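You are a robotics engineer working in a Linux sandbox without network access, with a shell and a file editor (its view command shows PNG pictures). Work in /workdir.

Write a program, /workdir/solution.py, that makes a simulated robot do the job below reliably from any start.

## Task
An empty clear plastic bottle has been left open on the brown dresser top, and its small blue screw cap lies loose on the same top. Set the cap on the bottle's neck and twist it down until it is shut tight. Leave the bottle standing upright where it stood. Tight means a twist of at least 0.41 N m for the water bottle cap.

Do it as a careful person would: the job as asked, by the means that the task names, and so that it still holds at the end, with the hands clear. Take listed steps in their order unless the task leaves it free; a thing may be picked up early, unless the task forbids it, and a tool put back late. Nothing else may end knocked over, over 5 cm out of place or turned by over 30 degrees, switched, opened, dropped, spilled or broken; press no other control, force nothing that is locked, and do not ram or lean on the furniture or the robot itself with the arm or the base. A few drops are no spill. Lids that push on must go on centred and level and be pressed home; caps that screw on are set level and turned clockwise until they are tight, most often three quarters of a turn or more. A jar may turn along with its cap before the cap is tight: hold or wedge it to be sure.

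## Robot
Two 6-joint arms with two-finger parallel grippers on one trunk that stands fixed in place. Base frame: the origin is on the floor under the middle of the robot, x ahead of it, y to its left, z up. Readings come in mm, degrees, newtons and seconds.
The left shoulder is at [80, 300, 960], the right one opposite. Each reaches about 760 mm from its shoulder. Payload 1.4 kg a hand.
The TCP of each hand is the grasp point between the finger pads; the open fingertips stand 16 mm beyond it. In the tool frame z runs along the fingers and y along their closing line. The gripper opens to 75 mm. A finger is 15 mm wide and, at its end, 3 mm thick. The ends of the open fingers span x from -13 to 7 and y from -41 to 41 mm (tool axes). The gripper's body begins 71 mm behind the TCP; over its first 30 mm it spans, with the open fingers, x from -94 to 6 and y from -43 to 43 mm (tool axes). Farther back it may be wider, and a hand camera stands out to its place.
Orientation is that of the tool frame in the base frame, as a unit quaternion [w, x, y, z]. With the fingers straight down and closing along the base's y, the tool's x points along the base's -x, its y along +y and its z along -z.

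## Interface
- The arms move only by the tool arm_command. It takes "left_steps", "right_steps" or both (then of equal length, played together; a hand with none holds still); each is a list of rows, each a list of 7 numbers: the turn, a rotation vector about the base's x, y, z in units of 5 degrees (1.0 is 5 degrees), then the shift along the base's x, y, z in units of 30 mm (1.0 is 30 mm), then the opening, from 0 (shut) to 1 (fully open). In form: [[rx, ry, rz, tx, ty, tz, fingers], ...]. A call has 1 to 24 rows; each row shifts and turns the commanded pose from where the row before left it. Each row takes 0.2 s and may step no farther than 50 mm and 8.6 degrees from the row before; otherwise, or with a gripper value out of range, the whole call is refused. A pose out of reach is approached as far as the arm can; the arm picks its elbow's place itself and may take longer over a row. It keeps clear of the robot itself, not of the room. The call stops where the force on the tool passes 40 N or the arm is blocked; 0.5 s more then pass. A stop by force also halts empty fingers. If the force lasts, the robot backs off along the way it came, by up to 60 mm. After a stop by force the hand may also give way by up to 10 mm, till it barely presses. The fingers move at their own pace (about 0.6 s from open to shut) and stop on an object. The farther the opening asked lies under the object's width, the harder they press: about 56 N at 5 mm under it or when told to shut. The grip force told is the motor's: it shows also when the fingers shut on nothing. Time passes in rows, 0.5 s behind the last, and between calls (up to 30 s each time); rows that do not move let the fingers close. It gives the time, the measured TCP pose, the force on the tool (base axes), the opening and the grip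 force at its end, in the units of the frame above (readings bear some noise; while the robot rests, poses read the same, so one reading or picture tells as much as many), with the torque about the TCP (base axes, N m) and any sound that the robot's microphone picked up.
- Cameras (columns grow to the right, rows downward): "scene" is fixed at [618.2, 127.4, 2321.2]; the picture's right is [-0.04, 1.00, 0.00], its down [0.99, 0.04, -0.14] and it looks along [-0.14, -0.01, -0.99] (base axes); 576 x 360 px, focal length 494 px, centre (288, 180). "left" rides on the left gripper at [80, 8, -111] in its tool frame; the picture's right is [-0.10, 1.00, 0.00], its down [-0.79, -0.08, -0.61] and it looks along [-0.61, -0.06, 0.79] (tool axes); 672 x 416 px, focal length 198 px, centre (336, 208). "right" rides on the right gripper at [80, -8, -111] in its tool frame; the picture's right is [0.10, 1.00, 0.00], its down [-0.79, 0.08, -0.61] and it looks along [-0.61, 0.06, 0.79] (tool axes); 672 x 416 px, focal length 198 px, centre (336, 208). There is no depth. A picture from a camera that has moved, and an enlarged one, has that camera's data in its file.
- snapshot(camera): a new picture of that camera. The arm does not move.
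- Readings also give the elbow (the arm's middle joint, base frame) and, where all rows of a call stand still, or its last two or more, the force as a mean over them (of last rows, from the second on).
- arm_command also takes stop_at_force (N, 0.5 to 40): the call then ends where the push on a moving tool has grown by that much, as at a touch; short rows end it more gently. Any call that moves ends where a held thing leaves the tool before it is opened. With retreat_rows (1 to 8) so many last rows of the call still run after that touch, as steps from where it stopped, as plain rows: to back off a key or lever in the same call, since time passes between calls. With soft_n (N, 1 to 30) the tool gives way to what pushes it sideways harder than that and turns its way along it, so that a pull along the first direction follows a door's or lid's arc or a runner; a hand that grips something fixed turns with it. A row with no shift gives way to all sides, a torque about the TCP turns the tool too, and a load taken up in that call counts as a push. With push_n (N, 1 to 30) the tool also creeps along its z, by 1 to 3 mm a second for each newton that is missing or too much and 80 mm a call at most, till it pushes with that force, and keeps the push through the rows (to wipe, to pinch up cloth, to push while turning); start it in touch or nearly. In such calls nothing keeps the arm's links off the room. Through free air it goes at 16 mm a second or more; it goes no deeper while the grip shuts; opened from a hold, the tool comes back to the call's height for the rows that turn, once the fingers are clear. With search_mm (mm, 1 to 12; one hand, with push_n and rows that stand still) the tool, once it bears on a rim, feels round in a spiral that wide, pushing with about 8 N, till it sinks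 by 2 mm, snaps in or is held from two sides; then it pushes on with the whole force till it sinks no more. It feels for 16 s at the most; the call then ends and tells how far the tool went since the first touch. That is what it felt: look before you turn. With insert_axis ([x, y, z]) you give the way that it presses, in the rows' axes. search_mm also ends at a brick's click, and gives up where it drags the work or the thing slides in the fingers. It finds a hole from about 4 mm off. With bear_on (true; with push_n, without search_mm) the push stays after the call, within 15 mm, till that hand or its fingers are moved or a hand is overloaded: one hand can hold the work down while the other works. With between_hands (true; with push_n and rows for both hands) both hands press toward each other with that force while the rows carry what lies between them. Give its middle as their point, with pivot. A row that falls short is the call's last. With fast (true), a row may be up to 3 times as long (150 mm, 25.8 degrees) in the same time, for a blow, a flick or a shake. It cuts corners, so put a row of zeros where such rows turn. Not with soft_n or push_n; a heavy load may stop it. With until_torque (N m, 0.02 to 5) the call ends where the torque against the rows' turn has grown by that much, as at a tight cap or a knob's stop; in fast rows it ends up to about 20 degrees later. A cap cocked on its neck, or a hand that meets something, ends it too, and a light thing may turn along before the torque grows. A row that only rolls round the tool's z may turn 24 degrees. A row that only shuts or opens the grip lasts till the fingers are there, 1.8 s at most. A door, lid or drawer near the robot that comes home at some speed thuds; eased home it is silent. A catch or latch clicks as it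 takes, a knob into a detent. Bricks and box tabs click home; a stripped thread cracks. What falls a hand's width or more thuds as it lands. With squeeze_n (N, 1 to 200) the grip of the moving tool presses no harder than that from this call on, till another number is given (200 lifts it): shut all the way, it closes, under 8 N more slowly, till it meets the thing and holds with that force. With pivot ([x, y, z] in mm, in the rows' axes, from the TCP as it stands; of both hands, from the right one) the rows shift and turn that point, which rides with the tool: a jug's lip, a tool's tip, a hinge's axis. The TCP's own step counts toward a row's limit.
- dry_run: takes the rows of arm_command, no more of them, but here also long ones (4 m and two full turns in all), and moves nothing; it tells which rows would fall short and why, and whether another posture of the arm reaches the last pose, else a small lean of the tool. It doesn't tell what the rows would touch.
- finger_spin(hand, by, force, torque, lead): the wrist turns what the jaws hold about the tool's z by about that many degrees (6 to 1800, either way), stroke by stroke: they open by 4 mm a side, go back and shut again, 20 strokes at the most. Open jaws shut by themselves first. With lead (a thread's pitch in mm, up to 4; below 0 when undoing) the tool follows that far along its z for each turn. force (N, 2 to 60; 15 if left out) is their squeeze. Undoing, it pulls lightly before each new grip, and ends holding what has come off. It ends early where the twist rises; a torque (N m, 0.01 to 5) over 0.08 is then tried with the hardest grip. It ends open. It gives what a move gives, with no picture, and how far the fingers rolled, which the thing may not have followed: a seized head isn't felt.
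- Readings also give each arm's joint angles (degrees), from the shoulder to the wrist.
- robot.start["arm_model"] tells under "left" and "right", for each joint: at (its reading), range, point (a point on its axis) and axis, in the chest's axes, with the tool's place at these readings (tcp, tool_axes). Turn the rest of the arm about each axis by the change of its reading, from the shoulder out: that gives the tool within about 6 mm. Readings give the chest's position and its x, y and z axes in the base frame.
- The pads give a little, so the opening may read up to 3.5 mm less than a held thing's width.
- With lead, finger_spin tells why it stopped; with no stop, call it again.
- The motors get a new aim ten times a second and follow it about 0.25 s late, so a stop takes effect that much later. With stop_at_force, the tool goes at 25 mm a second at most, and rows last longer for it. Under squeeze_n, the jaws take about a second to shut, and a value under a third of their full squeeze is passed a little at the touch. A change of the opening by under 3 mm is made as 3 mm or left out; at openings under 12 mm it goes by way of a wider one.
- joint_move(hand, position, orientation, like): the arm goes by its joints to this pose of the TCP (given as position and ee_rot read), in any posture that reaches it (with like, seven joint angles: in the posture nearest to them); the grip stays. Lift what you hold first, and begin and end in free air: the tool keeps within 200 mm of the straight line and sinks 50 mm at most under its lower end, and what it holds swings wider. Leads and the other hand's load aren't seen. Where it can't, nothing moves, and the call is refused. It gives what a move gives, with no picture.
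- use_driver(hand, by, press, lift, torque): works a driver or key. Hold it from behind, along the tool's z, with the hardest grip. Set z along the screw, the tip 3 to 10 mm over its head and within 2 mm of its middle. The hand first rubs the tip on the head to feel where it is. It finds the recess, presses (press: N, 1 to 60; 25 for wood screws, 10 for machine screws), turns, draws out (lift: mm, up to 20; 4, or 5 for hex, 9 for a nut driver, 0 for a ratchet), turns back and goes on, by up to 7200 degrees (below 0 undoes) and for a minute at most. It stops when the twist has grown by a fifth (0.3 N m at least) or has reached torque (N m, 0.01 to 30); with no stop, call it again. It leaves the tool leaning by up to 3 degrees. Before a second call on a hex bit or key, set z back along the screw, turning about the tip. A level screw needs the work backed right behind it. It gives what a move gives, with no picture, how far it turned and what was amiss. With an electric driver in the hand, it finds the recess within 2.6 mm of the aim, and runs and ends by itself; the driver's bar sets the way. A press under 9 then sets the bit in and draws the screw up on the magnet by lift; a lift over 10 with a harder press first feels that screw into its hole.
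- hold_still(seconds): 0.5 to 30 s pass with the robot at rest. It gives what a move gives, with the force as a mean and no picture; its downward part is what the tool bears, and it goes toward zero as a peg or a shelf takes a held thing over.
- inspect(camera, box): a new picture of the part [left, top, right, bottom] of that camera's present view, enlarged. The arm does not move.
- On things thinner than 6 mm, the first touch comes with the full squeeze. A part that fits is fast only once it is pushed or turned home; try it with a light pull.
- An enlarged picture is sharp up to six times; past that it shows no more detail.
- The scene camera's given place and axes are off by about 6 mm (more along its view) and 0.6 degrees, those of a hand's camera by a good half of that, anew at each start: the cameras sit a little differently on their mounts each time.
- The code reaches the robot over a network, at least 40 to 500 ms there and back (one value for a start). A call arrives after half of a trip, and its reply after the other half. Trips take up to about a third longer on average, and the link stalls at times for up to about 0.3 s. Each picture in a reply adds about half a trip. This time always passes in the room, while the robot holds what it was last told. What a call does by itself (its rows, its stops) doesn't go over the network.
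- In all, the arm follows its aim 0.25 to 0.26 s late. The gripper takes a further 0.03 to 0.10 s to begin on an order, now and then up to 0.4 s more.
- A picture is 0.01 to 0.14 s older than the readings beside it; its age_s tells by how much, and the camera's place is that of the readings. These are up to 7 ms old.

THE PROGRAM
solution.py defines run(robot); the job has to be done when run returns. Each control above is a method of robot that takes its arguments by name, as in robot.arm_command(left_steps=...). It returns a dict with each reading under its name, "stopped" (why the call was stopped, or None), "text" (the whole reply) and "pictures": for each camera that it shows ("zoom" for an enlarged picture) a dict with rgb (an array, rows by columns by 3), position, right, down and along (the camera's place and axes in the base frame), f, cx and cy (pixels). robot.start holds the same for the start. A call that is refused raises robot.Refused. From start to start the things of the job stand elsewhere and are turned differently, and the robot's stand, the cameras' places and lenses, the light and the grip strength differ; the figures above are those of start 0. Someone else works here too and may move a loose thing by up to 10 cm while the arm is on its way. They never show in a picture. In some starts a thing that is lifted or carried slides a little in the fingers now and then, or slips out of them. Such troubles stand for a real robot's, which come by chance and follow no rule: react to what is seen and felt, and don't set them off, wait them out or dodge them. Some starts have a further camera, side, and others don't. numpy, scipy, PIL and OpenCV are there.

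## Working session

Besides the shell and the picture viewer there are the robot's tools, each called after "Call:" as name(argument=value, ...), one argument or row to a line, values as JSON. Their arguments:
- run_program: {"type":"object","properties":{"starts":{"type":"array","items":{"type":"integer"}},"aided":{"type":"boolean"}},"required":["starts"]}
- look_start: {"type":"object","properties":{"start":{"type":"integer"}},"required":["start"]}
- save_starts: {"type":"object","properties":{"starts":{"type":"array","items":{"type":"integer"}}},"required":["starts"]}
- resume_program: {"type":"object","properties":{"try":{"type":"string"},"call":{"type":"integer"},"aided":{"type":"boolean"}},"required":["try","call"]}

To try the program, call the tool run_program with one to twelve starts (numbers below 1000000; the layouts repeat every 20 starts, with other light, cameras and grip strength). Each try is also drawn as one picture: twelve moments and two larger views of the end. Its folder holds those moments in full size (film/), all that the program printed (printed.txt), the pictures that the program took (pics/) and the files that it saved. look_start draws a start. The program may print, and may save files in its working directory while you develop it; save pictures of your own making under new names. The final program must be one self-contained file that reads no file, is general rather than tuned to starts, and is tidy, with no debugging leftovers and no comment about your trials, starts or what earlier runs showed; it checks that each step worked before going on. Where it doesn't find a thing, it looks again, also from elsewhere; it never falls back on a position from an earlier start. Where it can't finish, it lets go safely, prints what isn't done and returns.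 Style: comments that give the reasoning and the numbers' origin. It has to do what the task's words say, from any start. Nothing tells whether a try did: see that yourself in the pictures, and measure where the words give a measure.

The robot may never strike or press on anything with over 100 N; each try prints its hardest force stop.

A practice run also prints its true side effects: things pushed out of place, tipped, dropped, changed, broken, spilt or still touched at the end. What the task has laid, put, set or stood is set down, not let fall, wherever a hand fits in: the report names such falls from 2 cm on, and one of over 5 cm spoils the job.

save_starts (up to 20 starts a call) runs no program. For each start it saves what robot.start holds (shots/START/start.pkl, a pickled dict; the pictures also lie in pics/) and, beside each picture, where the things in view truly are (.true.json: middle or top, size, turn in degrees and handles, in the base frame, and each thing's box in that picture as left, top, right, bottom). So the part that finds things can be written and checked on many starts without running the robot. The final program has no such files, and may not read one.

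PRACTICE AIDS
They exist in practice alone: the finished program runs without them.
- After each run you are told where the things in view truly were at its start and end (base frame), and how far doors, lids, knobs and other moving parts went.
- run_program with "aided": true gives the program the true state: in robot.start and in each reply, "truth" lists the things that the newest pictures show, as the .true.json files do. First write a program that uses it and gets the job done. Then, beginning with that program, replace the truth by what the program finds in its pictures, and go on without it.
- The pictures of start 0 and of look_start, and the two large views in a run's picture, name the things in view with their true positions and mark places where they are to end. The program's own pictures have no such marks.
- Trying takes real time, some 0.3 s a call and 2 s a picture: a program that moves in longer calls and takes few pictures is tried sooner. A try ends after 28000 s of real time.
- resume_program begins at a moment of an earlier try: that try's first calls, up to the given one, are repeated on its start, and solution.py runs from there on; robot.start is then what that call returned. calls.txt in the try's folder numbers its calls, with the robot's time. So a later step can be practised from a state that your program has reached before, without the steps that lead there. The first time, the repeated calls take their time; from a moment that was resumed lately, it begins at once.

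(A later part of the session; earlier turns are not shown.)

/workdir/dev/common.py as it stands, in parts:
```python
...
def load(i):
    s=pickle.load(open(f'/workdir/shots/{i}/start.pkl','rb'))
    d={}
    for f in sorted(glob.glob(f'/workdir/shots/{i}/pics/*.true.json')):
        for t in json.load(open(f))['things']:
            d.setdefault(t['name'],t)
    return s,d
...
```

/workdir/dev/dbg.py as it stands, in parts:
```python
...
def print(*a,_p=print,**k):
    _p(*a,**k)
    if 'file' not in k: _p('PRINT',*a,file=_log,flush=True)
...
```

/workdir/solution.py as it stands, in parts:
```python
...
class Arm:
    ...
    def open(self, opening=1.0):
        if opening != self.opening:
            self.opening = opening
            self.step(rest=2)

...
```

Call:
run_program(
  starts=[48200,73121,90542,15763,622884,37713,851057,264999,501236,777775,414138,990027],
)

```text
start 48200: the program ran to its end; ended at 198 s after 134 calls; force stops 0; side effects: none; picture: runs/027_start48200/film.png
truly, at the start (base frame, mm): water bottle middle [584.0, 16.0, 1033.0], turned 81.0 degrees; water bottle cap middle [620.0, 270.0, 930.0], turned -180.0 degrees; walnut middle [641.0, -335.0, 938.0], turned 110.0 degrees; walnut middle [661.0, -294.0, 939.0], turned 123.0 degrees; walnut middle [658.0, -365.0, 942.0], turned 42.0 degrees; dresser top drawer middle [663.0, 220.0, 785.0], slid to 0.0 (shut 0.0, open 300.0); nut bowl middle [690.0, -328.0, 940.0], turned -180.0 degrees; sideboard left door middle [520.0, -198.0, 515.0], turned to 0.0 degrees (shut 0.0, open 95.0); dresser third drawer middle [663.0, 220.0, 592.0], slid to 0.0 (shut 0.0, open 300.0); pomegranate bowl middle [710.0, -598.0, 948.0], turned -180.0 degrees
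truly, at the end (base frame, mm): water bottle middle [588.0, 18.0, 1034.0], turned 78.0 degrees; water bottle cap middle [588.0, 18.0, 1141.0], turned -124.0 degrees; walnut middle [661.0, -294.0, 939.0], turned 123.0 degrees; walnut middle [699.0, -294.0, 941.0], turned -21.0 degrees; walnut middle [641.0, -335.0, 938.0], turned 110.0 degrees; nut bowl middle [690.0, -328.0, 940.0], turned -180.0 degrees; walnut middle [697.0, -332.0, 941.0], turned 25.0 degrees; walnut middle [658.0, -365.0, 942.0], turned 42.0 degrees; walnut middle [731.0, -312.0, 942.0], turned -129.0 degrees; nougat tin lid middle [879.0, -58.0, 1025.0], turned to -0.0 degrees (shut 0.0, open 115.0); store light switch middle [570.0, 636.0, 1250.0], turned to 7.0 degrees (shut -7.0, open 7.0); mulberries tin lid middle [879.0, 52.0, 1025.0], turned to -0.0 degrees (shut 0.0, open 115.0); nougat tin middle [880.0, -58.0, 972.0], turned -90.0 degrees; walnut middle [709.0, -363.0, 939.0], turned 60.0 degrees; rock sugar tin lid middle [879.0, -168.0, 1025.0], turned to -0.0 degrees (shut 0.0, open 115.0); mulberries tin middle [880.0, 52.0, 972.0], turned -90.0 degrees
truly, parts that move: dresser top drawer slides from 0 (shut) to 300 (open) mm: 0 at the start, 0 to 0 on the way, 0 at the end; sideboard left door turns from 0 (shut) to 95 (open) degrees: 0 at the start, 0 to 0 on the way, 0 at the end; dresser third drawer slides from 0 (shut) to 300 (open) mm: 0 at the start, 0 to 0 on the way, 0 at the end; store light switch turns from -7 (shut) to 7 (open) degrees: 7 at the start, 7 to 7 on the way, 7 at the end; nougat tin lid turns from 0 (shut) to 115 (open) degrees: -0 at the start, -0 to -0 on the way, -0 at the end; mulberries tin lid turns from 0 (shut) to 115 (open) degrees: -0 at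 the start, -0 to -0 on the way, -0 at the end; rock sugar tin lid turns from 0 (shut) to 115 (open) degrees: -0 at the start, -0 to -0 on the way, -0 at the end; raisins tin lid turns from 0 (shut) to 115 (open) degrees: -0 at the start, -0 to -0 on the way, -0 at the end
Done: the cap is tight and the bottle stands where it stood.

start 73121: the program ran to its end; ended at 166 s after 145 calls; force stops 0; side effects: none; picture: runs/027_start73121/film.png
truly, at the start (base frame, mm): water bottle middle [533.0, 107.0, 1033.0], turned 47.0 degrees; walnut middle [532.0, -267.0, 938.0], turned 110.0 degrees; walnut middle [549.0, -297.0, 942.0], turned 42.0 degrees; walnut middle [552.0, -226.0, 939.0], turned 123.0 degrees; nut bowl middle [581.0, -260.0, 940.0], turned -180.0 degrees; walnut middle [588.0, -264.0, 941.0], turned 25.0 degrees; walnut middle [600.0, -295.0, 939.0], turned 60.0 degrees; walnut middle [590.0, -226.0, 941.0], turned -21.0 degrees; walnut middle [622.0, -244.0, 942.0], turned -129.0 degrees; water bottle cap middle [620.0, 220.0, 930.0], turned -180.0 degrees; pomegranate middle [617.0, -459.0, 957.0], turned -175.0 degrees; pomegranate middle [563.0, -522.0, 953.0], turned 114.0 degrees; pomegranate bowl middle [601.0, -530.0, 948.0], turned -180.0 degrees; dresser top drawer middle [663.0, 170.0, 785.0], slid to 0.0 (shut 0.0, open 300.0); pomegranate middle [587.0, -613.0, 963.0], turned -76.0 degrees; pistachios tin middle [771.0, 340.0, 972.0], turned -90.0 degrees
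truly, at the end (base frame, mm): water bottle middle [535.0, 109.0, 1034.0], turned 48.0 degrees; water bottle cap middle [535.0, 109.0, 1141.0], turned -104.0 degrees; walnut middle [552.0, -226.0, 939.0], turned 123.0 degrees; walnut middle [590.0, -226.0, 941.0], turned -21.0 degrees; nougat tin lid middle [770.0, 10.0, 1025.0], turned to -0.0 degrees (shut 0.0, open 115.0); mulberries tin lid middle [770.0, 120.0, 1025.0], turned to -0.0 degrees (shut 0.0, open 115.0); walnut middle [532.0, -267.0, 938.0], turned 110.0 degrees; nougat tin middle [771.0, 10.0, 972.0], turned -90.0 degrees; rock sugar tin lid middle [770.0, -100.0, 1025.0], turned to -0.0 degrees (shut 0.0, open 115.0); nut bowl middle [581.0, -260.0, 940.0], turned -180.0 degrees; walnut middle [622.0, -244.0, 942.0], turned -129.0 degrees; walnut middle [588.0, -264.0, 941.0], turned 25.0 degrees; mulberries tin middle [771.0, 120.0, 972.0], turned -90.0 degrees; store light switch middle [570.0, 586.0, 1250.0], turned to 7.0 degrees (shut -7.0, open 7.0); rock sugar tin middle [771.0, -100.0, 972.0], turned -90.0 degrees; walnut middle [549.0, -297.0, 942.0], turned 42.0 degrees
truly, parts that move: dresser top drawer slides from 0 (shut) to 300 (open) mm: 0 at the start, 0 to 0 on the way, 0 at the end; sideboard left door turns from 0 (shut) to 95 (open) degrees: 0 at the start, 0 to 0 on the way, 0 at the end; store light switch turns from -7 (shut) to 7 (open) degrees: 7 at the start, 7 to 7 on the way, 7 at the end; melon seeds tin lid turns from 0 (shut) to 115 (open) degrees: -0 at the start, -0 to -0 on the way, -0 at the end; raisins tin lid turns from 0 (shut) to 115 (open) degrees: -0 at the start, -0 to -0 on the way, -0 at the end; rock sugar tin lid turns from 0 (shut) to 115 (open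) degrees: -0 at the start, -0 to -0 on the way, -0 at the end; nougat tin lid turns from 0 (shut) to 115 (open) degrees: -0 at the start, -0 to -0 on the way, -0 at the end; mulberries tin lid turns from 0 (shut) to 115 (open) degrees: -0 at the start, -0 to -0 on the way, -0 at the end
Done: the cap is tight and the bottle stands where it stood.

start 90542: the program ran to its end; ended at 154 s after 145 calls; force stops 0; side effects: none; picture: runs/027_start90542/film.png
truly, at the start (base frame, mm): water bottle middle [626.0, -61.0, 1033.0], turned -161.0 degrees; water bottle cap middle [620.0, 220.0, 930.0], turned -180.0 degrees; walnut middle [641.0, -379.0, 938.0], turned 110.0 degrees; walnut middle [661.0, -338.0, 939.0], turned 123.0 degrees; walnut middle [658.0, -409.0, 942.0], turned 42.0 degrees; nut bowl middle [690.0, -372.0, 940.0], turned -180.0 degrees; dresser top drawer middle [663.0, 170.0, 785.0], slid to 0.0 (shut 0.0, open 300.0); walnut middle [697.0, -376.0, 941.0], turned 25.0 degrees; walnut middle [709.0, -407.0, 939.0], turned 60.0 degrees; sideboard left door middle [520.0, -248.0, 515.0], turned to 0.0 degrees (shut 0.0, open 95.0); dresser third drawer middle [663.0, 170.0, 592.0], slid to 0.0 (shut 0.0, open 300.0)
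truly, at the end (base frame, mm): water bottle middle [632.0, -56.0, 1034.0], turned -168.0 degrees; water bottle cap middle [633.0, -54.0, 1141.0], turned -129.0 degrees; walnut middle [661.0, -338.0, 939.0], turned 123.0 degrees; walnut middle [699.0, -338.0, 941.0], turned -21.0 degrees; walnut middle [641.0, -379.0, 938.0], turned 110.0 degrees; nut bowl middle [690.0, -372.0, 940.0], turned -180.0 degrees; walnut middle [697.0, -376.0, 941.0], turned 25.0 degrees; walnut middle [731.0, -356.0, 942.0], turned -129.0 degrees; nougat tin lid middle [879.0, -102.0, 1025.0], turned to -0.0 degrees (shut 0.0, open 115.0); walnut middle [658.0, -409.0, 942.0], turned 42.0 degrees; store light switch middle [570.0, 586.0, 1250.0], turned to 7.0 degrees (shut -7.0, open 7.0); rock sugar tin lid middle [879.0, -212.0, 1025.0], turned to -0.0 degrees (shut 0.0, open 115.0); mulberries tin lid middle [879.0, 8.0, 1025.0], turned to -0.0 degrees (shut 0.0, open 115.0); nougat tin middle [880.0, -102.0, 972.0], turned -90.0 degrees; walnut middle [709.0, -407.0, 939.0], turned 60.0 degrees; rock sugar tin middle [880.0, -212.0, 972.0], turned -90.0 degrees
truly, parts that move: dresser top drawer slides from 0 (shut) to 300 (open) mm: 0 at the start, 0 to 0 on the way, 0 at the end; sideboard left door turns from 0 (shut) to 95 (open) degrees: 0 at the start, 0 to 0 on the way, 0 at the end; dresser third drawer slides from 0 (shut) to 300 (open) mm: 0 at the start, 0 to 0 on the way, 0 at the end; store light switch turns from -7 (shut) to 7 (open) degrees: 7 at the start, 7 to 7 on the way, 7 at the end; nougat tin lid turns from 0 (shut) to 115 (open) degrees: -0 at the start, -0 to -0 on the way, -0 at the end; rock sugar tin lid turns from 0 (shut) to 115 (open) degrees: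 -0 at the start, -0 to -0 on the way, -0 at the end; mulberries tin lid turns from 0 (shut) to 115 (open) degrees: -0 at the start, -0 to -0 on the way, -0 at the end; raisins tin lid turns from 0 (shut) to 115 (open) degrees: -0 at the start, -0 to -0 on the way, -0 at the end
Done: the cap is tight and the bottle stands where it stood.

start 15763: the program ran to its end; ended at 155 s after 139 calls; force stops 0; side effects: none; picture: runs/027_start15763/film.png
truly, at the start (base frame, mm): water bottle middle [586.0, 52.0, 1033.0], turned -161.0 degrees; water bottle cap middle [620.0, 270.0, 930.0], turned -180.0 degrees; walnut middle [612.0, -217.0, 938.0], turned 110.0 degrees; walnut middle [629.0, -247.0, 942.0], turned 42.0 degrees; walnut middle [632.0, -176.0, 939.0], turned 123.0 degrees; nut bowl middle [661.0, -210.0, 940.0], turned -180.0 degrees; walnut middle [668.0, -214.0, 941.0], turned 25.0 degrees; walnut middle [680.0, -245.0, 939.0], turned 60.0 degrees; dresser top drawer middle [663.0, 220.0, 785.0], slid to 0.0 (shut 0.0, open 300.0); walnut middle [670.0, -176.0, 941.0], turned -21.0 degrees; pomegranate middle [643.0, -472.0, 953.0], turned 114.0 degrees; pomegranate middle [697.0, -409.0, 957.0], turned -175.0 degrees; walnut middle [702.0, -194.0, 942.0], turned -129.0 degrees; pomegranate bowl middle [681.0, -480.0, 948.0], turned -180.0 degrees; pomegranate middle [667.0, -563.0, 963.0], turned -76.0 degrees; sideboard left door middle [520.0, -198.0, 515.0], turned to 0.0 degrees (shut 0.0, open 95.0)
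truly, at the end (base frame, mm): water bottle middle [591.0, 53.0, 1034.0], turned -162.0 degrees; water bottle cap middle [591.0, 52.0, 1141.0], turned -110.0 degrees; walnut middle [632.0, -176.0, 939.0], turned 123.0 degrees; walnut middle [612.0, -217.0, 938.0], turned 110.0 degrees; walnut middle [670.0, -176.0, 941.0], turned -21.0 degrees; nut bowl middle [661.0, -210.0, 940.0], turned -180.0 degrees; walnut middle [668.0, -214.0, 941.0], turned 25.0 degrees; walnut middle [629.0, -247.0, 942.0], turned 42.0 degrees; walnut middle [702.0, -194.0, 942.0], turned -129.0 degrees; walnut middle [680.0, -245.0, 939.0], turned 60.0 degrees; rock sugar tin lid middle [850.0, -50.0, 1025.0], turned to -0.0 degrees (shut 0.0, open 115.0); nougat tin lid middle [850.0, 60.0, 1025.0], turned to -0.0 degrees (shut 0.0, open 115.0); rock sugar tin middle [851.0, -50.0, 972.0], turned -90.0 degrees; nougat tin middle [851.0, 60.0, 972.0], turned -90.0 degrees; melon seeds tin lid middle [850.0, -160.0, 1025.0], turned to -0.0 degrees (shut 0.0, open 115.0); store light switch middle [570.0, 636.0, 1250.0], turned to 7.0 degrees (shut -7.0, open 7.0)
truly, parts that move: dresser top drawer slides from 0 (shut) to 300 (open) mm: 0 at the start, 0 to 0 on the way, 0 at the end; sideboard left door turns from 0 (shut) to 95 (open) degrees: 0 at the start, 0 to 0 on the way, 0 at the end; sideboard right door turns from 0 (shut) to 95 (open) degrees: 0 at the start, 0 to 0 on the way, 0 at the end; store light switch turns from -7 (shut) to 7 (open) degrees: 7 at the start, 7 to 7 on the way, 7 at the end; rock sugar tin lid turns from 0 (shut) to 115 (open) degrees: -0 at the start, -0 to -0 on the way, -0 at the end; nougat tin lid turns from 0 (shut) to 115 (open) degrees: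 -0 at the start, -0 to -0 on the way, -0 at the end; melon seeds tin lid turns from 0 (shut) to 115 (open) degrees: -0 at the start, -0 to -0 on the way, -0 at the end; mulberries tin lid turns from 0 (shut) to 115 (open) degrees: -0 at the start, -0 to -0 on the way, -0 at the end
Done: the cap is tight and the bottle stands where it stood.

start 622884: the program ran to its end; ended at 153 s after 139 calls; force stops 0; side effects: none; picture: runs/027_start622884/film.png
truly, at the start (base frame, mm): water bottle middle [540.0, -6.0, 1033.0], turned 111.0 degrees; water bottle cap middle [620.0, 220.0, 930.0], turned -180.0 degrees; walnut middle [641.0, -387.0, 938.0], turned 110.0 degrees; walnut middle [661.0, -346.0, 939.0], turned 123.0 degrees; walnut middle [658.0, -417.0, 942.0], turned 42.0 degrees; nut bowl middle [690.0, -380.0, 940.0], turned -180.0 degrees; walnut middle [699.0, -346.0, 941.0], turned -21.0 degrees; dresser top drawer middle [663.0, 170.0, 785.0], slid to 0.0 (shut 0.0, open 300.0); walnut middle [697.0, -384.0, 941.0], turned 25.0 degrees; walnut middle [709.0, -415.0, 939.0], turned 60.0 degrees; walnut middle [731.0, -364.0, 942.0], turned -129.0 degrees; sideboard left door middle [520.0, -248.0, 515.0], turned to 0.0 degrees (shut 0.0, open 95.0); dresser third drawer middle [663.0, 170.0, 592.0], slid to 0.0 (shut 0.0, open 300.0); pomegranate middle [726.0, -579.0, 957.0], turned -175.0 degrees; pomegranate middle [672.0, -642.0, 953.0], turned 114.0 degrees
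truly, at the end (base frame, mm): water bottle middle [546.0, -5.0, 1034.0], turned 108.0 degrees; water bottle cap middle [547.0, -5.0, 1141.0], turned -118.0 degrees; store light switch middle [570.0, 586.0, 1250.0], turned to 7.0 degrees (shut -7.0, open 7.0); walnut middle [661.0, -346.0, 939.0], turned 123.0 degrees; walnut middle [641.0, -387.0, 938.0], turned 110.0 degrees; walnut middle [699.0, -346.0, 941.0], turned -21.0 degrees; nut bowl middle [690.0, -380.0, 940.0], turned -180.0 degrees; walnut middle [697.0, -384.0, 941.0], turned 25.0 degrees; walnut middle [658.0, -417.0, 942.0], turned 42.0 degrees; walnut middle [731.0, -364.0, 942.0], turned -129.0 degrees; dresser top drawer middle [663.0, 170.0, 785.0], slid to 0.0 (shut 0.0, open 300.0); nougat tin lid middle [879.0, -110.0, 1025.0], turned to -0.0 degrees (shut 0.0, open 115.0); mulberries tin lid middle [879.0, 0.0, 1025.0], turned to -0.0 degrees (shut 0.0, open 115.0)
truly, parts that move: dresser top drawer slides from 0 (shut) to 300 (open) mm: 0 at the start, 0 to 0 on the way, 0 at the end; sideboard left door turns from 0 (shut) to 95 (open) degrees: 0 at the start, 0 to 0 on the way, 0 at the end; dresser third drawer slides from 0 (shut) to 300 (open) mm: 0 at the start, 0 to 0 on the way, 0 at the end; store light switch turns from -7 (shut) to 7 (open) degrees: 7 at the start, 7 to 7 on the way, 7 at the end; nougat tin lid turns from 0 (shut) to 115 (open) degrees: -0 at the start, -0 to -0 on the way, -0 at the end; mulberries tin lid turns from 0 (shut) to 115 (open) degrees: -0 at the start, -0 to -0 on the way, -0 at the end; raisins tin lid turns from 0 (shut) to 115 (open) degrees: -0 at the start, -0 to -0 on the way, -0 at the end; rock sugar tin lid turns from 0 (shut) to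 115 (open) degrees: -0 at the start, -0 to -0 on the way, -0 at the end
Done: the cap is tight and the bottle stands where it stood.

start 37713: the program ran to its end; ended at 194 s after 140 calls; force stops 0; side effects: none; picture: runs/027_start37713/film.png
truly, at the start (base frame, mm): water bottle middle [645.0, 38.0, 1033.0], turned -171.0 degrees; water bottle cap middle [670.0, 170.0, 930.0], turned -180.0 degrees; walnut middle [691.0, -400.0, 938.0], turned 110.0 degrees; walnut middle [711.0, -359.0, 939.0], turned 123.0 degrees; walnut middle [708.0, -430.0, 942.0], turned 42.0 degrees; nut bowl middle [740.0, -393.0, 940.0], turned -180.0 degrees; walnut middle [749.0, -359.0, 941.0], turned -21.0 degrees; walnut middle [747.0, -397.0, 941.0], turned 25.0 degrees; dresser top drawer middle [713.0, 120.0, 785.0], slid to 0.0 (shut 0.0, open 300.0); walnut middle [759.0, -428.0, 939.0], turned 60.0 degrees; walnut middle [781.0, -377.0, 942.0], turned -129.0 degrees; sideboard left door middle [570.0, -298.0, 515.0], turned to 0.0 degrees (shut 0.0, open 95.0)
truly, at the end (base frame, mm): water bottle middle [648.0, 40.0, 1034.0], turned -168.0 degrees; water bottle cap middle [648.0, 40.0, 1141.0], turned -117.0 degrees; store light switch middle [620.0, 536.0, 1250.0], turned to 7.0 degrees (shut -7.0, open 7.0); dresser top drawer middle [713.0, 120.0, 785.0], slid to 0.0 (shut 0.0, open 300.0); mulberries tin lid middle [929.0, -13.0, 1025.0], turned to -0.0 degrees (shut 0.0, open 115.0); nougat tin lid middle [929.0, -123.0, 1025.0], turned to -0.0 degrees (shut 0.0, open 115.0); walnut middle [711.0, -359.0, 939.0], turned 123.0 degrees; mulberries tin middle [930.0, -13.0, 972.0], turned -90.0 degrees; raisins tin lid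 middle [929.0, 97.0, 1025.0], turned to -0.0 degrees (shut 0.0, open 115.0); nougat tin middle [930.0, -123.0, 972.0], turned -90.0 degrees; walnut middle [749.0, -359.0, 941.0], turned -21.0 degrees; store door middle [20.0, 572.0, 999.0], turned to 0.0 degrees (shut 0.0, open 100.0); raisins tin middle [930.0, 97.0, 972.0], turned -90.0 degrees; walnut middle [691.0, -400.0, 938.0], turned 110.0 degrees; rock sugar tin lid middle [929.0, -233.0, 1025.0], turned to -0.0 degrees (shut 0.0, open 115.0); nut bowl middle [740.0, -393.0, 940.0], turned -180.0 degrees
truly, parts that move: dresser top drawer slides from 0 (shut) to 300 (open) mm: 0 at the start, 0 to 0 on the way, 0 at the end; sideboard left door turns from 0 (shut) to 95 (open) degrees: 0 at the start, 0 to 0 on the way, 0 at the end; store light switch turns from -7 (shut) to 7 (open) degrees: 7 at the start, 7 to 7 on the way, 7 at the end; store door turns from 0 (shut) to 100 (open) degrees: 0 at the start, 0 to 0 on the way, 0 at the end; mulberries tin lid turns from 0 (shut) to 115 (open) degrees: -0 at the start, -0 to -0 on the way, -0 at the end; nougat tin lid turns from 0 (shut) to 115 (open) degrees: -0 at the start, -0 to -0 on the way, -0 at the end; raisins tin lid turns from 0 (shut) to 115 (open) degrees: -0 at the start, -0 to -0 on the way, -0 at the end; rock sugar tin lid turns from 0 (shut) to 115 (open) degrees: -0 at the start, -0 to -0 on the way, -0 at the end
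Done: the cap is tight and the bottle stands where it stood.

start 851057: the program ran to its end; ended at 163 s after 145 calls; force stops 0; side effects: none; picture: runs/027_start851057/film.png
truly, at the start (base frame, mm): water bottle middle [669.0, -40.0, 1033.0], turned -83.0 degrees; walnut middle [575.0, -267.0, 938.0], turned 110.0 degrees; walnut middle [592.0, -297.0, 942.0], turned 42.0 degrees; walnut middle [595.0, -226.0, 939.0], turned 123.0 degrees; nut bowl middle [624.0, -260.0, 940.0], turned -180.0 degrees; water bottle cap middle [620.0, 220.0, 930.0], turned -180.0 degrees; walnut middle [631.0, -264.0, 941.0], turned 25.0 degrees; walnut middle [633.0, -226.0, 941.0], turned -21.0 degrees; walnut middle [665.0, -244.0, 942.0], turned -129.0 degrees; dresser top drawer middle [663.0, 170.0, 785.0], slid to 0.0 (shut 0.0, open 300.0); pomegranate middle [660.0, -459.0, 957.0], turned -175.0 degrees; pomegranate middle [606.0, -522.0, 953.0], turned 114.0 degrees; pomegranate bowl middle [644.0, -530.0, 948.0], turned -180.0 degrees; sideboard left door middle [520.0, -248.0, 515.0], turned to 0.0 degrees (shut 0.0, open 95.0); pomegranate middle [630.0, -613.0, 963.0], turned -76.0 degrees; dresser third drawer middle [663.0, 170.0, 592.0], slid to 0.0 (shut 0.0, open 300.0)
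truly, at the end (base frame, mm): water bottle middle [673.0, -40.0, 1034.0], turned -83.0 degrees; water bottle cap middle [673.0, -40.0, 1141.0], turned -126.0 degrees; walnut middle [595.0, -226.0, 939.0], turned 123.0 degrees; walnut middle [633.0, -226.0, 941.0], turned -21.0 degrees; walnut middle [575.0, -267.0, 938.0], turned 110.0 degrees; walnut middle [665.0, -244.0, 942.0], turned -129.0 degrees; walnut middle [631.0, -264.0, 941.0], turned 25.0 degrees; nut bowl middle [624.0, -260.0, 940.0], turned -180.0 degrees; rock sugar tin lid middle [813.0, -100.0, 1025.0], turned to -0.0 degrees (shut 0.0, open 115.0); walnut middle [592.0, -297.0, 942.0], turned 42.0 degrees; walnut middle [643.0, -295.0, 939.0], turned 60.0 degrees; nougat tin lid middle [813.0, 10.0, 1025.0], turned to -0.0 degrees (shut 0.0, open 115.0); rock sugar tin middle [814.0, -100.0, 972.0], turned -90.0 degrees; melon seeds tin lid middle [813.0, -210.0, 1025.0], turned to -0.0 degrees (shut 0.0, open 115.0); nougat tin middle [814.0, 10.0, 972.0], turned -90.0 degrees; melon seeds tin middle [814.0, -210.0, 972.0], turned -90.0 degrees
truly, parts that move: dresser top drawer slides from 0 (shut) to 300 (open) mm: 0 at the start, 0 to 0 on the way, 0 at the end; sideboard left door turns from 0 (shut) to 95 (open) degrees: 0 at the start, 0 to 0 on the way, 0 at the end; dresser third drawer slides from 0 (shut) to 300 (open) mm: 0 at the start, 0 to 0 on the way, 0 at the end; store light switch turns from -7 (shut) to 7 (open) degrees: 7 at the start, 7 to 7 on the way, 7 at the end; rock sugar tin lid turns from 0 (shut) to 115 (open) degrees: -0 at the start, -0 to -0 on the way, -0 at the end; melon seeds tin lid turns from 0 (shut) to 115 (open) degrees: -0 at the start, -0 to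 -0 on the way, -0 at the end; nougat tin lid turns from 0 (shut) to 115 (open) degrees: -0 at the start, -0 to -0 on the way, -0 at the end; mulberries tin lid turns from 0 (shut) to 115 (open) degrees: -0 at the start, -0 to -0 on the way, -0 at the end
Done: the cap is tight and the bottle stands where it stood.

start 264999: the program ran to its end; ended at 178 s after 147 calls; force stops 0; side effects: none; picture: runs/027_start264999/film.png
truly, at the start (base frame, mm): water bottle middle [717.0, 3.0, 1033.0], turned 168.0 degrees; walnut middle [641.0, -378.0, 938.0], turned 110.0 degrees; water bottle cap middle [620.0, 170.0, 930.0], turned -180.0 degrees; walnut middle [661.0, -337.0, 939.0], turned 123.0 degrees; walnut middle [658.0, -408.0, 942.0], turned 42.0 degrees; nut bowl middle [690.0, -371.0, 940.0], turned -180.0 degrees; walnut middle [699.0, -337.0, 941.0], turned -21.0 degrees; walnut middle [697.0, -375.0, 941.0], turned 25.0 degrees; walnut middle [709.0, -406.0, 939.0], turned 60.0 degrees; dresser top drawer middle [663.0, 120.0, 785.0], slid to 0.0 (shut 0.0, open 300.0); walnut middle [731.0, -355.0, 942.0], turned -129.0 degrees; sideboard left door middle [520.0, -298.0, 515.0], turned to 0.0 degrees (shut 0.0, open 95.0); pomegranate middle [726.0, -570.0, 957.0], turned -175.0 degrees; dresser third drawer middle [663.0, 120.0, 592.0], slid to 0.0 (shut 0.0, open 300.0); pomegranate middle [672.0, -633.0, 953.0], turned 114.0 degrees
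truly, at the end (base frame, mm): water bottle middle [718.0, 4.0, 1034.0], turned 159.0 degrees; water bottle cap middle [718.0, 4.0, 1141.0], turned -122.0 degrees; mulberries tin lid middle [879.0, 9.0, 1025.0], turned to -0.0 degrees (shut 0.0, open 115.0); nougat tin lid middle [879.0, -101.0, 1025.0], turned to -0.0 degrees (shut 0.0, open 115.0); mulberries tin middle [880.0, 9.0, 972.0], turned -90.0 degrees; nougat tin middle [880.0, -101.0, 972.0], turned -90.0 degrees; raisins tin lid middle [879.0, 119.0, 1025.0], turned to -0.0 degrees (shut 0.0, open 115.0); rock sugar tin lid middle [879.0, -211.0, 1025.0], turned to -0.0 degrees (shut 0.0, open 115.0); walnut middle [661.0, -337.0, 939.0], turned 123.0 degrees; store light switch middle [570.0, 536.0, 1250.0], turned to 7.0 degrees (shut -7.0, open 7.0); walnut middle [699.0, -337.0, 941.0], turned -21.0 degrees; raisins tin middle [880.0, 119.0, 972.0], turned -90.0 degrees; rock sugar tin middle [880.0, -211.0, 972.0], turned -90.0 degrees; dresser top drawer middle [663.0, 120.0, 785.0], slid to 0.0 (shut 0.0, open 300.0); walnut middle [731.0, -355.0, 942.0], turned -129.0 degrees; walnut middle [641.0, -378.0, 938.0], turned 110.0 degrees
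truly, parts that move: dresser top drawer slides from 0 (shut) to 300 (open) mm: 0 at the start, 0 to 0 on the way, 0 at the end; sideboard left door turns from 0 (shut) to 95 (open) degrees: 0 at the start, 0 to 0 on the way, 0 at the end; dresser third drawer slides from 0 (shut) to 300 (open) mm: 0 at the start, 0 to 0 on the way, 0 at the end; store light switch turns from -7 (shut) to 7 (open) degrees: 7 at the start, 7 to 7 on the way, 7 at the end; nougat tin lid turns from 0 (shut) to 115 (open) degrees: -0 at the start, -0 to -0 on the way, -0 at the end; mulberries tin lid turns from 0 (shut) to 115 (open) degrees: -0 at the start, -0 to -0 on the way, -0 at the end; rock sugar tin lid turns from 0 (shut) to 115 (open) degrees: -0 at the start, -0 to -0 on the way, -0 at the end; raisins tin lid turns from 0 (shut) to 115 (open) degrees: -0 at the start, -0 to -0 on the way, -0 at the end
Done: the cap is tight and the bottle stands where it stood.

start 501236: the program ran to its end; ended at 216 s after 143 calls; force stops 0; side effects: none; picture: runs/027_start501236/film.png
truly, at the start (base frame, mm): water bottle middle [583.0, -36.0, 1033.0], turned 167.0 degrees; water bottle cap middle [670.0, 220.0, 930.0], turned -180.0 degrees; walnut middle [691.0, -342.0, 938.0], turned 110.0 degrees; walnut middle [711.0, -301.0, 939.0], turned 123.0 degrees; walnut middle [708.0, -372.0, 942.0], turned 42.0 degrees; nut bowl middle [740.0, -335.0, 940.0], turned -180.0 degrees; dresser top drawer middle [713.0, 170.0, 785.0], slid to 0.0 (shut 0.0, open 300.0); walnut middle [749.0, -301.0, 941.0], turned -21.0 degrees; walnut middle [747.0, -339.0, 941.0], turned 25.0 degrees; walnut middle [759.0, -370.0, 939.0], turned 60.0 degrees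; walnut middle [781.0, -319.0, 942.0], turned -129.0 degrees; sideboard left door middle [570.0, -248.0, 515.0], turned to 0.0 degrees (shut 0.0, open 95.0); pomegranate middle [722.0, -597.0, 953.0], turned 114.0 degrees; pomegranate middle [776.0, -534.0, 957.0], turned -175.0 degrees; dresser third drawer middle [713.0, 170.0, 592.0], slid to 0.0 (shut 0.0, open 300.0)
truly, at the end (base frame, mm): water bottle middle [588.0, -34.0, 1034.0], turned 165.0 degrees; water bottle cap middle [587.0, -34.0, 1141.0], turned -121.0 degrees; walnut middle [711.0, -301.0, 939.0], turned 123.0 degrees; walnut middle [691.0, -342.0, 938.0], turned 110.0 degrees; walnut middle [749.0, -301.0, 941.0], turned -21.0 degrees; nut bowl middle [740.0, -335.0, 940.0], turned -180.0 degrees; walnut middle [708.0, -372.0, 942.0], turned 42.0 degrees; walnut middle [747.0, -339.0, 941.0], turned 25.0 degrees; store light switch middle [620.0, 586.0, 1250.0], turned to 7.0 degrees (shut -7.0, open 7.0); walnut middle [781.0, -319.0, 942.0], turned -129.0 degrees; walnut middle [759.0, -370.0, 939.0], turned 60.0 degrees
truly, parts that move: dresser top drawer slides from 0 (shut) to 300 (open) mm: 0 at the start, 0 to 0 on the way, 0 at the end; sideboard left door turns from 0 (shut) to 95 (open) degrees: 0 at the start, 0 to 0 on the way, 0 at the end; dresser third drawer slides from 0 (shut) to 300 (open) mm: 0 at the start, 0 to 0 on the way, 0 at the end; store light switch turns from -7 (shut) to 7 (open) degrees: 7 at the start, 7 to 7 on the way, 7 at the end; nougat tin lid turns from 0 (shut) to 115 (open) degrees: -0 at the start, -0 to -0 on the way, -0 at the end; rock sugar tin lid turns from 0 (shut) to 115 (open) degrees: -0 at the start, -0 to -0 on the way, -0 at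 the end; mulberries tin lid turns from 0 (shut) to 115 (open) degrees: -0 at the start, -0 to -0 on the way, -0 at the end; pistachios tin lid turns from 0 (shut) to 115 (open) degrees: -0 at the start, -0 to -0 on the way, -0 at the end
Done: the cap is tight and the bottle stands where it stood.

start 777775: the program ran to its end; ended at 180 s after 150 calls; force stops 0; side effects: none; picture: runs/027_start777775/film.png
truly, at the start (base frame, mm): water bottle middle [631.0, 86.0, 1033.0], turned -38.0 degrees; water bottle cap middle [670.0, 270.0, 930.0], turned -180.0 degrees; walnut middle [691.0, -246.0, 938.0], turned 110.0 degrees; walnut middle [708.0, -276.0, 942.0], turned 42.0 degrees; walnut middle [711.0, -205.0, 939.0], turned 123.0 degrees; dresser top drawer middle [713.0, 220.0, 785.0], slid to 0.0 (shut 0.0, open 300.0); nut bowl middle [740.0, -239.0, 940.0], turned -180.0 degrees; walnut middle [747.0, -243.0, 941.0], turned 25.0 degrees; walnut middle [759.0, -274.0, 939.0], turned 60.0 degrees; walnut middle [749.0, -205.0, 941.0], turned -21.0 degrees; pomegranate middle [722.0, -501.0, 953.0], turned 114.0 degrees; walnut middle [781.0, -223.0, 942.0], turned -129.0 degrees; pomegranate middle [776.0, -438.0, 957.0], turned -175.0 degrees; sideboard left door middle [570.0, -198.0, 515.0], turned to 0.0 degrees (shut 0.0, open 95.0); pomegranate bowl middle [760.0, -509.0, 948.0], turned -180.0 degrees; dresser third drawer middle [713.0, 220.0, 592.0], slid to 0.0 (shut 0.0, open 300.0)
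truly, at the end (base frame, mm): water bottle middle [633.0, 87.0, 1034.0], turned -41.0 degrees; water bottle cap middle [631.0, 87.0, 1141.0], turned -125.0 degrees; walnut middle [711.0, -205.0, 939.0], turned 123.0 degrees; walnut middle [691.0, -246.0, 938.0], turned 110.0 degrees; walnut middle [749.0, -205.0, 941.0], turned -21.0 degrees; nut bowl middle [740.0, -239.0, 940.0], turned -180.0 degrees; walnut middle [747.0, -243.0, 941.0], turned 25.0 degrees; walnut middle [708.0, -276.0, 942.0], turned 42.0 degrees; walnut middle [781.0, -223.0, 942.0], turned -129.0 degrees; walnut middle [759.0, -274.0, 939.0], turned 60.0 degrees; nougat tin lid middle [929.0, 31.0, 1025.0], turned to -0.0 degrees (shut 0.0, open 115.0); dresser top drawer middle [713.0, 220.0, 785.0], slid to 0.0 (shut 0.0, open 300.0); rock sugar tin lid middle [929.0, -79.0, 1025.0], turned to -0.0 degrees (shut 0.0, open 115.0); nougat tin middle [930.0, 31.0, 972.0], turned -90.0 degrees; mulberries tin lid middle [929.0, 141.0, 1025.0], turned to -0.0 degrees (shut 0.0, open 115.0); rock sugar tin middle [930.0, -79.0, 972.0], turned -90.0 degrees
truly, parts that move: dresser top drawer slides from 0 (shut) to 300 (open) mm: 0 at the start, 0 to 0 on the way, 0 at the end; sideboard left door turns from 0 (shut) to 95 (open) degrees: 0 at the start, 0 to 0 on the way, 0 at the end; dresser third drawer slides from 0 (shut) to 300 (open) mm: 0 at the start, 0 to 0 on the way, 0 at the end; store light switch turns from -7 (shut) to 7 (open) degrees: 7 at the start, 7 to 7 on the way, 7 at the end; nougat tin lid turns from 0 (shut) to 115 (open) degrees: -0 at the start, -0 to -0 on the way, -0 at the end; rock sugar tin lid turns from 0 (shut) to 115 (open) degrees: -0 at the start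, -0 to -0 on the way, -0 at the end; mulberries tin lid turns from 0 (shut) to 115 (open) degrees: -0 at the start, -0 to -0 on the way, -0 at the end; raisins tin lid turns from 0 (shut) to 115 (open) degrees: -0 at the start, -0 to -0 on the way, -0 at the end
Done: the cap is tight and the bottle stands where it stood.

start 414138: the program ran to its end; ended at 179 s after 148 calls; force stops 0; side effects: none; picture: runs/027_start414138/film.png
truly, at the start (base frame, mm): water bottle middle [606.0, 73.0, 1033.0], turned 7.0 degrees; water bottle cap middle [670.0, 220.0, 930.0], turned -180.0 degrees; walnut middle [691.0, -315.0, 938.0], turned 110.0 degrees; walnut middle [708.0, -345.0, 942.0], turned 42.0 degrees; walnut middle [711.0, -274.0, 939.0], turned 123.0 degrees; nut bowl middle [740.0, -308.0, 940.0], turned -180.0 degrees; walnut middle [747.0, -312.0, 941.0], turned 25.0 degrees; dresser top drawer middle [713.0, 170.0, 785.0], slid to 0.0 (shut 0.0, open 300.0); walnut middle [749.0, -274.0, 941.0], turned -21.0 degrees; walnut middle [759.0, -343.0, 939.0], turned 60.0 degrees; walnut middle [781.0, -292.0, 942.0], turned -129.0 degrees; sideboard left door middle [570.0, -248.0, 515.0], turned to 0.0 degrees (shut 0.0, open 95.0); pomegranate middle [722.0, -570.0, 953.0], turned 114.0 degrees; pomegranate middle [776.0, -507.0, 957.0], turned -175.0 degrees; dresser third drawer middle [713.0, 170.0, 592.0], slid to 0.0 (shut 0.0, open 300.0)
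truly, at the end (base frame, mm): water bottle middle [608.0, 78.0, 1034.0], turned 9.0 degrees; water bottle cap middle [608.0, 79.0, 1141.0], turned -113.0 degrees; walnut middle [711.0, -274.0, 939.0], turned 123.0 degrees; walnut middle [749.0, -274.0, 941.0], turned -21.0 degrees; dresser top drawer middle [713.0, 170.0, 785.0], slid to 0.0 (shut 0.0, open 300.0); walnut middle [691.0, -315.0, 938.0], turned 110.0 degrees; store light switch middle [620.0, 586.0, 1250.0], turned to 7.0 degrees (shut -7.0, open 7.0); nut bowl middle [740.0, -308.0, 940.0], turned -180.0 degrees; walnut middle [747.0, -312.0, 941.0], turned 25.0 degrees; nougat tin lid middle [929.0, -38.0, 1025.0], turned to -0.0 degrees (shut 0.0, open 115.0); mulberries tin lid middle [929.0, 72.0, 1025.0], turned to -0.0 degrees (shut 0.0, open 115.0); walnut middle [708.0, -345.0, 942.0], turned 42.0 degrees; walnut middle [781.0, -292.0, 942.0], turned -129.0 degrees; nougat tin middle [930.0, -38.0, 972.0], turned -90.0 degrees; mulberries tin middle [930.0, 72.0, 972.0], turned -90.0 degrees
truly, parts that move: dresser top drawer slides from 0 (shut) to 300 (open) mm: 0 at the start, 0 to 0 on the way, 0 at the end; sideboard left door turns from 0 (shut) to 95 (open) degrees: 0 at the start, 0 to 0 on the way, 0 at the end; dresser third drawer slides from 0 (shut) to 300 (open) mm: 0 at the start, 0 to 0 on the way, 0 at the end; store light switch turns from -7 (shut) to 7 (open) degrees: 7 at the start, 7 to 7 on the way, 7 at the end; nougat tin lid turns from 0 (shut) to 115 (open) degrees: -0 at the start, -0 to -0 on the way, -0 at the end; mulberries tin lid turns from 0 (shut) to 115 (open) degrees: -0 at the start, -0 to -0 on the way, -0 at the end; rock sugar tin lid turns from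 0 (shut) to 115 (open) degrees: -0 at the start, -0 to -0 on the way, -0 at the end; raisins tin lid turns from 0 (shut) to 115 (open) degrees: -0 at the start, -0 to -0 on the way, -0 at the end
Done: the cap is tight and the bottle stands where it stood.

start 990027: the program ran to its end; ended at 206 s after 159 calls; force stops 0; side effects: none; picture: runs/027_start990027/film.png
truly, at the start (base frame, mm): water bottle middle [663.0, 62.0, 1033.0], turned 161.0 degrees; water bottle cap middle [620.0, 270.0, 930.0], turned -180.0 degrees; walnut middle [641.0, -263.0, 938.0], turned 110.0 degrees; walnut middle [658.0, -293.0, 942.0], turned 42.0 degrees; walnut middle [661.0, -222.0, 939.0], turned 123.0 degrees; dresser top drawer middle [663.0, 220.0, 785.0], slid to 0.0 (shut 0.0, open 300.0); nut bowl middle [690.0, -256.0, 940.0], turned -180.0 degrees; walnut middle [697.0, -260.0, 941.0], turned 25.0 degrees; walnut middle [699.0, -222.0, 941.0], turned -21.0 degrees; walnut middle [709.0, -291.0, 939.0], turned 60.0 degrees; walnut middle [731.0, -240.0, 942.0], turned -129.0 degrees; pomegranate middle [672.0, -518.0, 953.0], turned 114.0 degrees; pomegranate middle [726.0, -455.0, 957.0], turned -175.0 degrees; pomegranate bowl middle [710.0, -526.0, 948.0], turned -180.0 degrees; sideboard left door middle [520.0, -198.0, 515.0], turned to 0.0 degrees (shut 0.0, open 95.0); dresser third drawer middle [663.0, 220.0, 592.0], slid to 0.0 (shut 0.0, open 300.0)
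truly, at the end (base frame, mm): water bottle middle [662.0, 60.0, 1034.0], turned 163.0 degrees; water bottle cap middle [662.0, 60.0, 1141.0], turned -117.0 degrees; walnut middle [661.0, -222.0, 939.0], turned 123.0 degrees; walnut middle [699.0, -222.0, 941.0], turned -21.0 degrees; walnut middle [641.0, -263.0, 938.0], turned 110.0 degrees; nut bowl middle [690.0, -256.0, 940.0], turned -180.0 degrees; nougat tin lid middle [879.0, 14.0, 1025.0], turned to -0.0 degrees (shut 0.0, open 115.0); walnut middle [697.0, -260.0, 941.0], turned 25.0 degrees; walnut middle [731.0, -240.0, 942.0], turned -129.0 degrees; walnut middle [658.0, -293.0, 942.0], turned 42.0 degrees; rock sugar tin lid middle [879.0, -96.0, 1025.0], turned to -0.0 degrees (shut 0.0, open 115.0); nougat tin middle [880.0, 14.0, 972.0], turned -90.0 degrees; mulberries tin lid middle [879.0, 124.0, 1025.0], turned to -0.0 degrees (shut 0.0, open 115.0); rock sugar tin middle [880.0, -96.0, 972.0], turned -90.0 degrees; walnut middle [709.0, -291.0, 939.0], turned 60.0 degrees; mulberries tin middle [880.0, 124.0, 972.0], turned -90.0 degrees
truly, parts that move: dresser top drawer slides from 0 (shut) to 300 (open) mm: 0 at the start, 0 to 0 on the way, 0 at the end; sideboard left door turns from 0 (shut) to 95 (open) degrees: 0 at the start, 0 to 0 on the way, 0 at the end; dresser third drawer slides from 0 (shut) to 300 (open) mm: 0 at the start, 0 to 0 on the way, 0 at the end; store light switch turns from -7 (shut) to 7 (open) degrees: 7 at the start, 7 to 7 on the way, 7 at the end; nougat tin lid turns from 0 (shut) to 115 (open) degrees: -0 at the start, -0 to -0 on the way, -0 at the end; rock sugar tin lid turns from 0 (shut) to 115 (open) degrees: -0 at the start, -0 to -0 on the way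, -0 at the end; mulberries tin lid turns from 0 (shut) to 115 (open) degrees: -0 at the start, -0 to -0 on the way, -0 at the end; melon seeds tin lid turns from 0 (shut) to 115 (open) degrees: -0 at the start, -0 to -0 on the way, -0 at the end
Done: the cap is tight and the bottle stands where it stood.
```

```bash
cd /workdir; for d in runs/026_* runs/027_*; do cmp -s solution.py $d/solution.py && echo same || echo "DIFF $d"; done | sort | uniq -c; cat runs/026_*/printed.txt runs/027_*/printed.txt | sort | uniq -c; grep -nE "open\(['\"]|pickle|truth|imwrite|\.save\(" solution.py; ls runs/027_start90542/pics | tail -40 | tr '\n' ' '
python3 - <<'E'
import glob, json, numpy as np
from PIL import Image
tiles=[]
for d in sorted(glob.glob('/workdir/runs/027_*')):
    best=None
    for j in sorted(glob.glob(d+'/pics/*.json')):
        if 'true' in j: continue
        m=json.load(open(j))
        if 'zoom' in j and m.get('position',[0,0,0])[1]>150 and m['position'][2]<1080:
            best=j
    print(d[-12:], best and best.split('/')[-1])
    if best: tiles.append(Image.open(best[:-5]+'.png').convert('RGB').resize((336,208)))
if tiles:
    W=Image.new('RGB',(336*4,208*3))
    for k,t in enumerate(tiles): W.paste(t,(336*(k%4),208*(k//4)))
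    W.save('/workdir/dev/necks_027.png')
E
```

```text
     24 same
     24 Done: the cap is tight and the bottle stands where it stood.
096_zoom.json 096_zoom.png 098_zoom.json 098_zoom.png 100_zoom.json 100_zoom.png 113_zoom.json 113_zoom.png 115_zoom.json 115_zoom.png 118_zoom.json 118_zoom.png 120_zoom.json 120_zoom.png 131_zoom.json 131_zoom.png 133_zoom.json 133_zoom.png 139_zoom.json 139_zoom.png 140_zoom.json 140_zoom.png 144_zoom.json 144_zoom.png 146_zoom.json 146_zoom.png 148_zoom.json 148_zoom.png 152_zoom.json 152_zoom.png 154_zoom.json 154_zoom.png 156_zoom.json 156_zoom.png 163_zoom.json 163_zoom.png 165_zoom.json 165_zoom.png 169_zoom.json 169_zoom.png 7_start15763 131_zoom.json
_start264999 145_zoom.json
7_start37713 139_zoom.json
_start414138 143_zoom.json
7_start48200 131_zoom.json
_start501236 144_zoom.json
_start622884 134_zoom.json
7_start73121 141_zoom.json
_start777775 143_zoom.json
_start851057 139_zoom.json
7_start90542 140_zoom.json
_start990027 159_zoom.json
```

View /workdir/dev/necks_027.png

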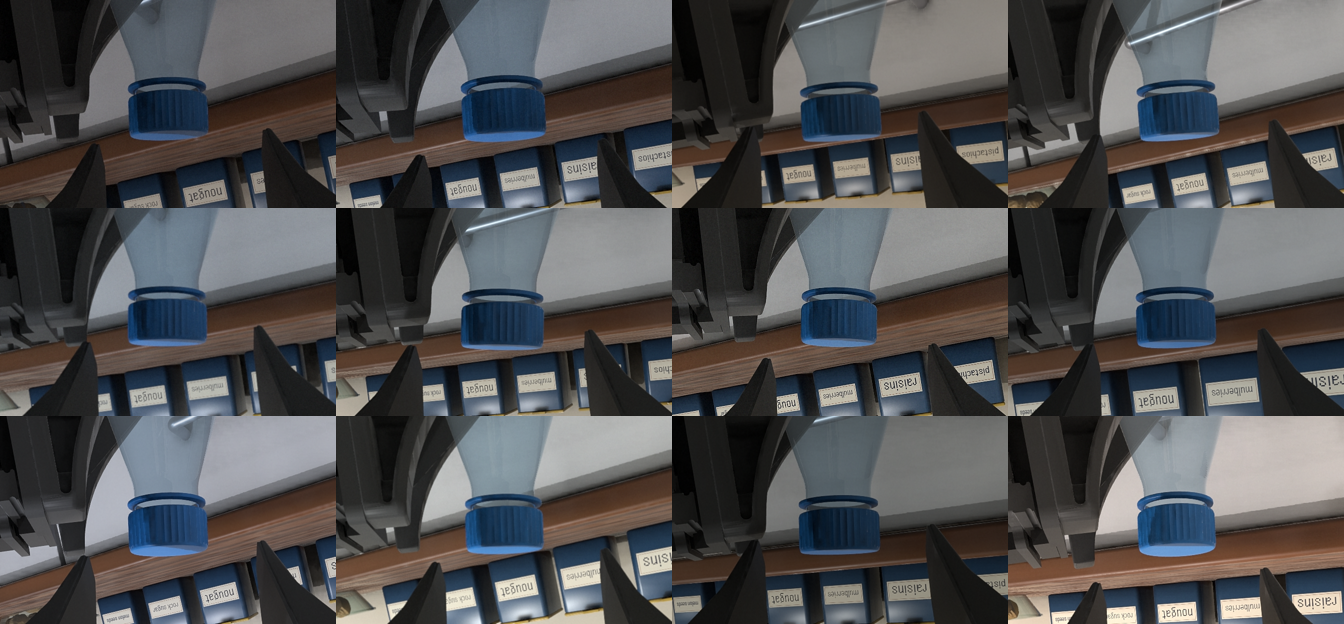

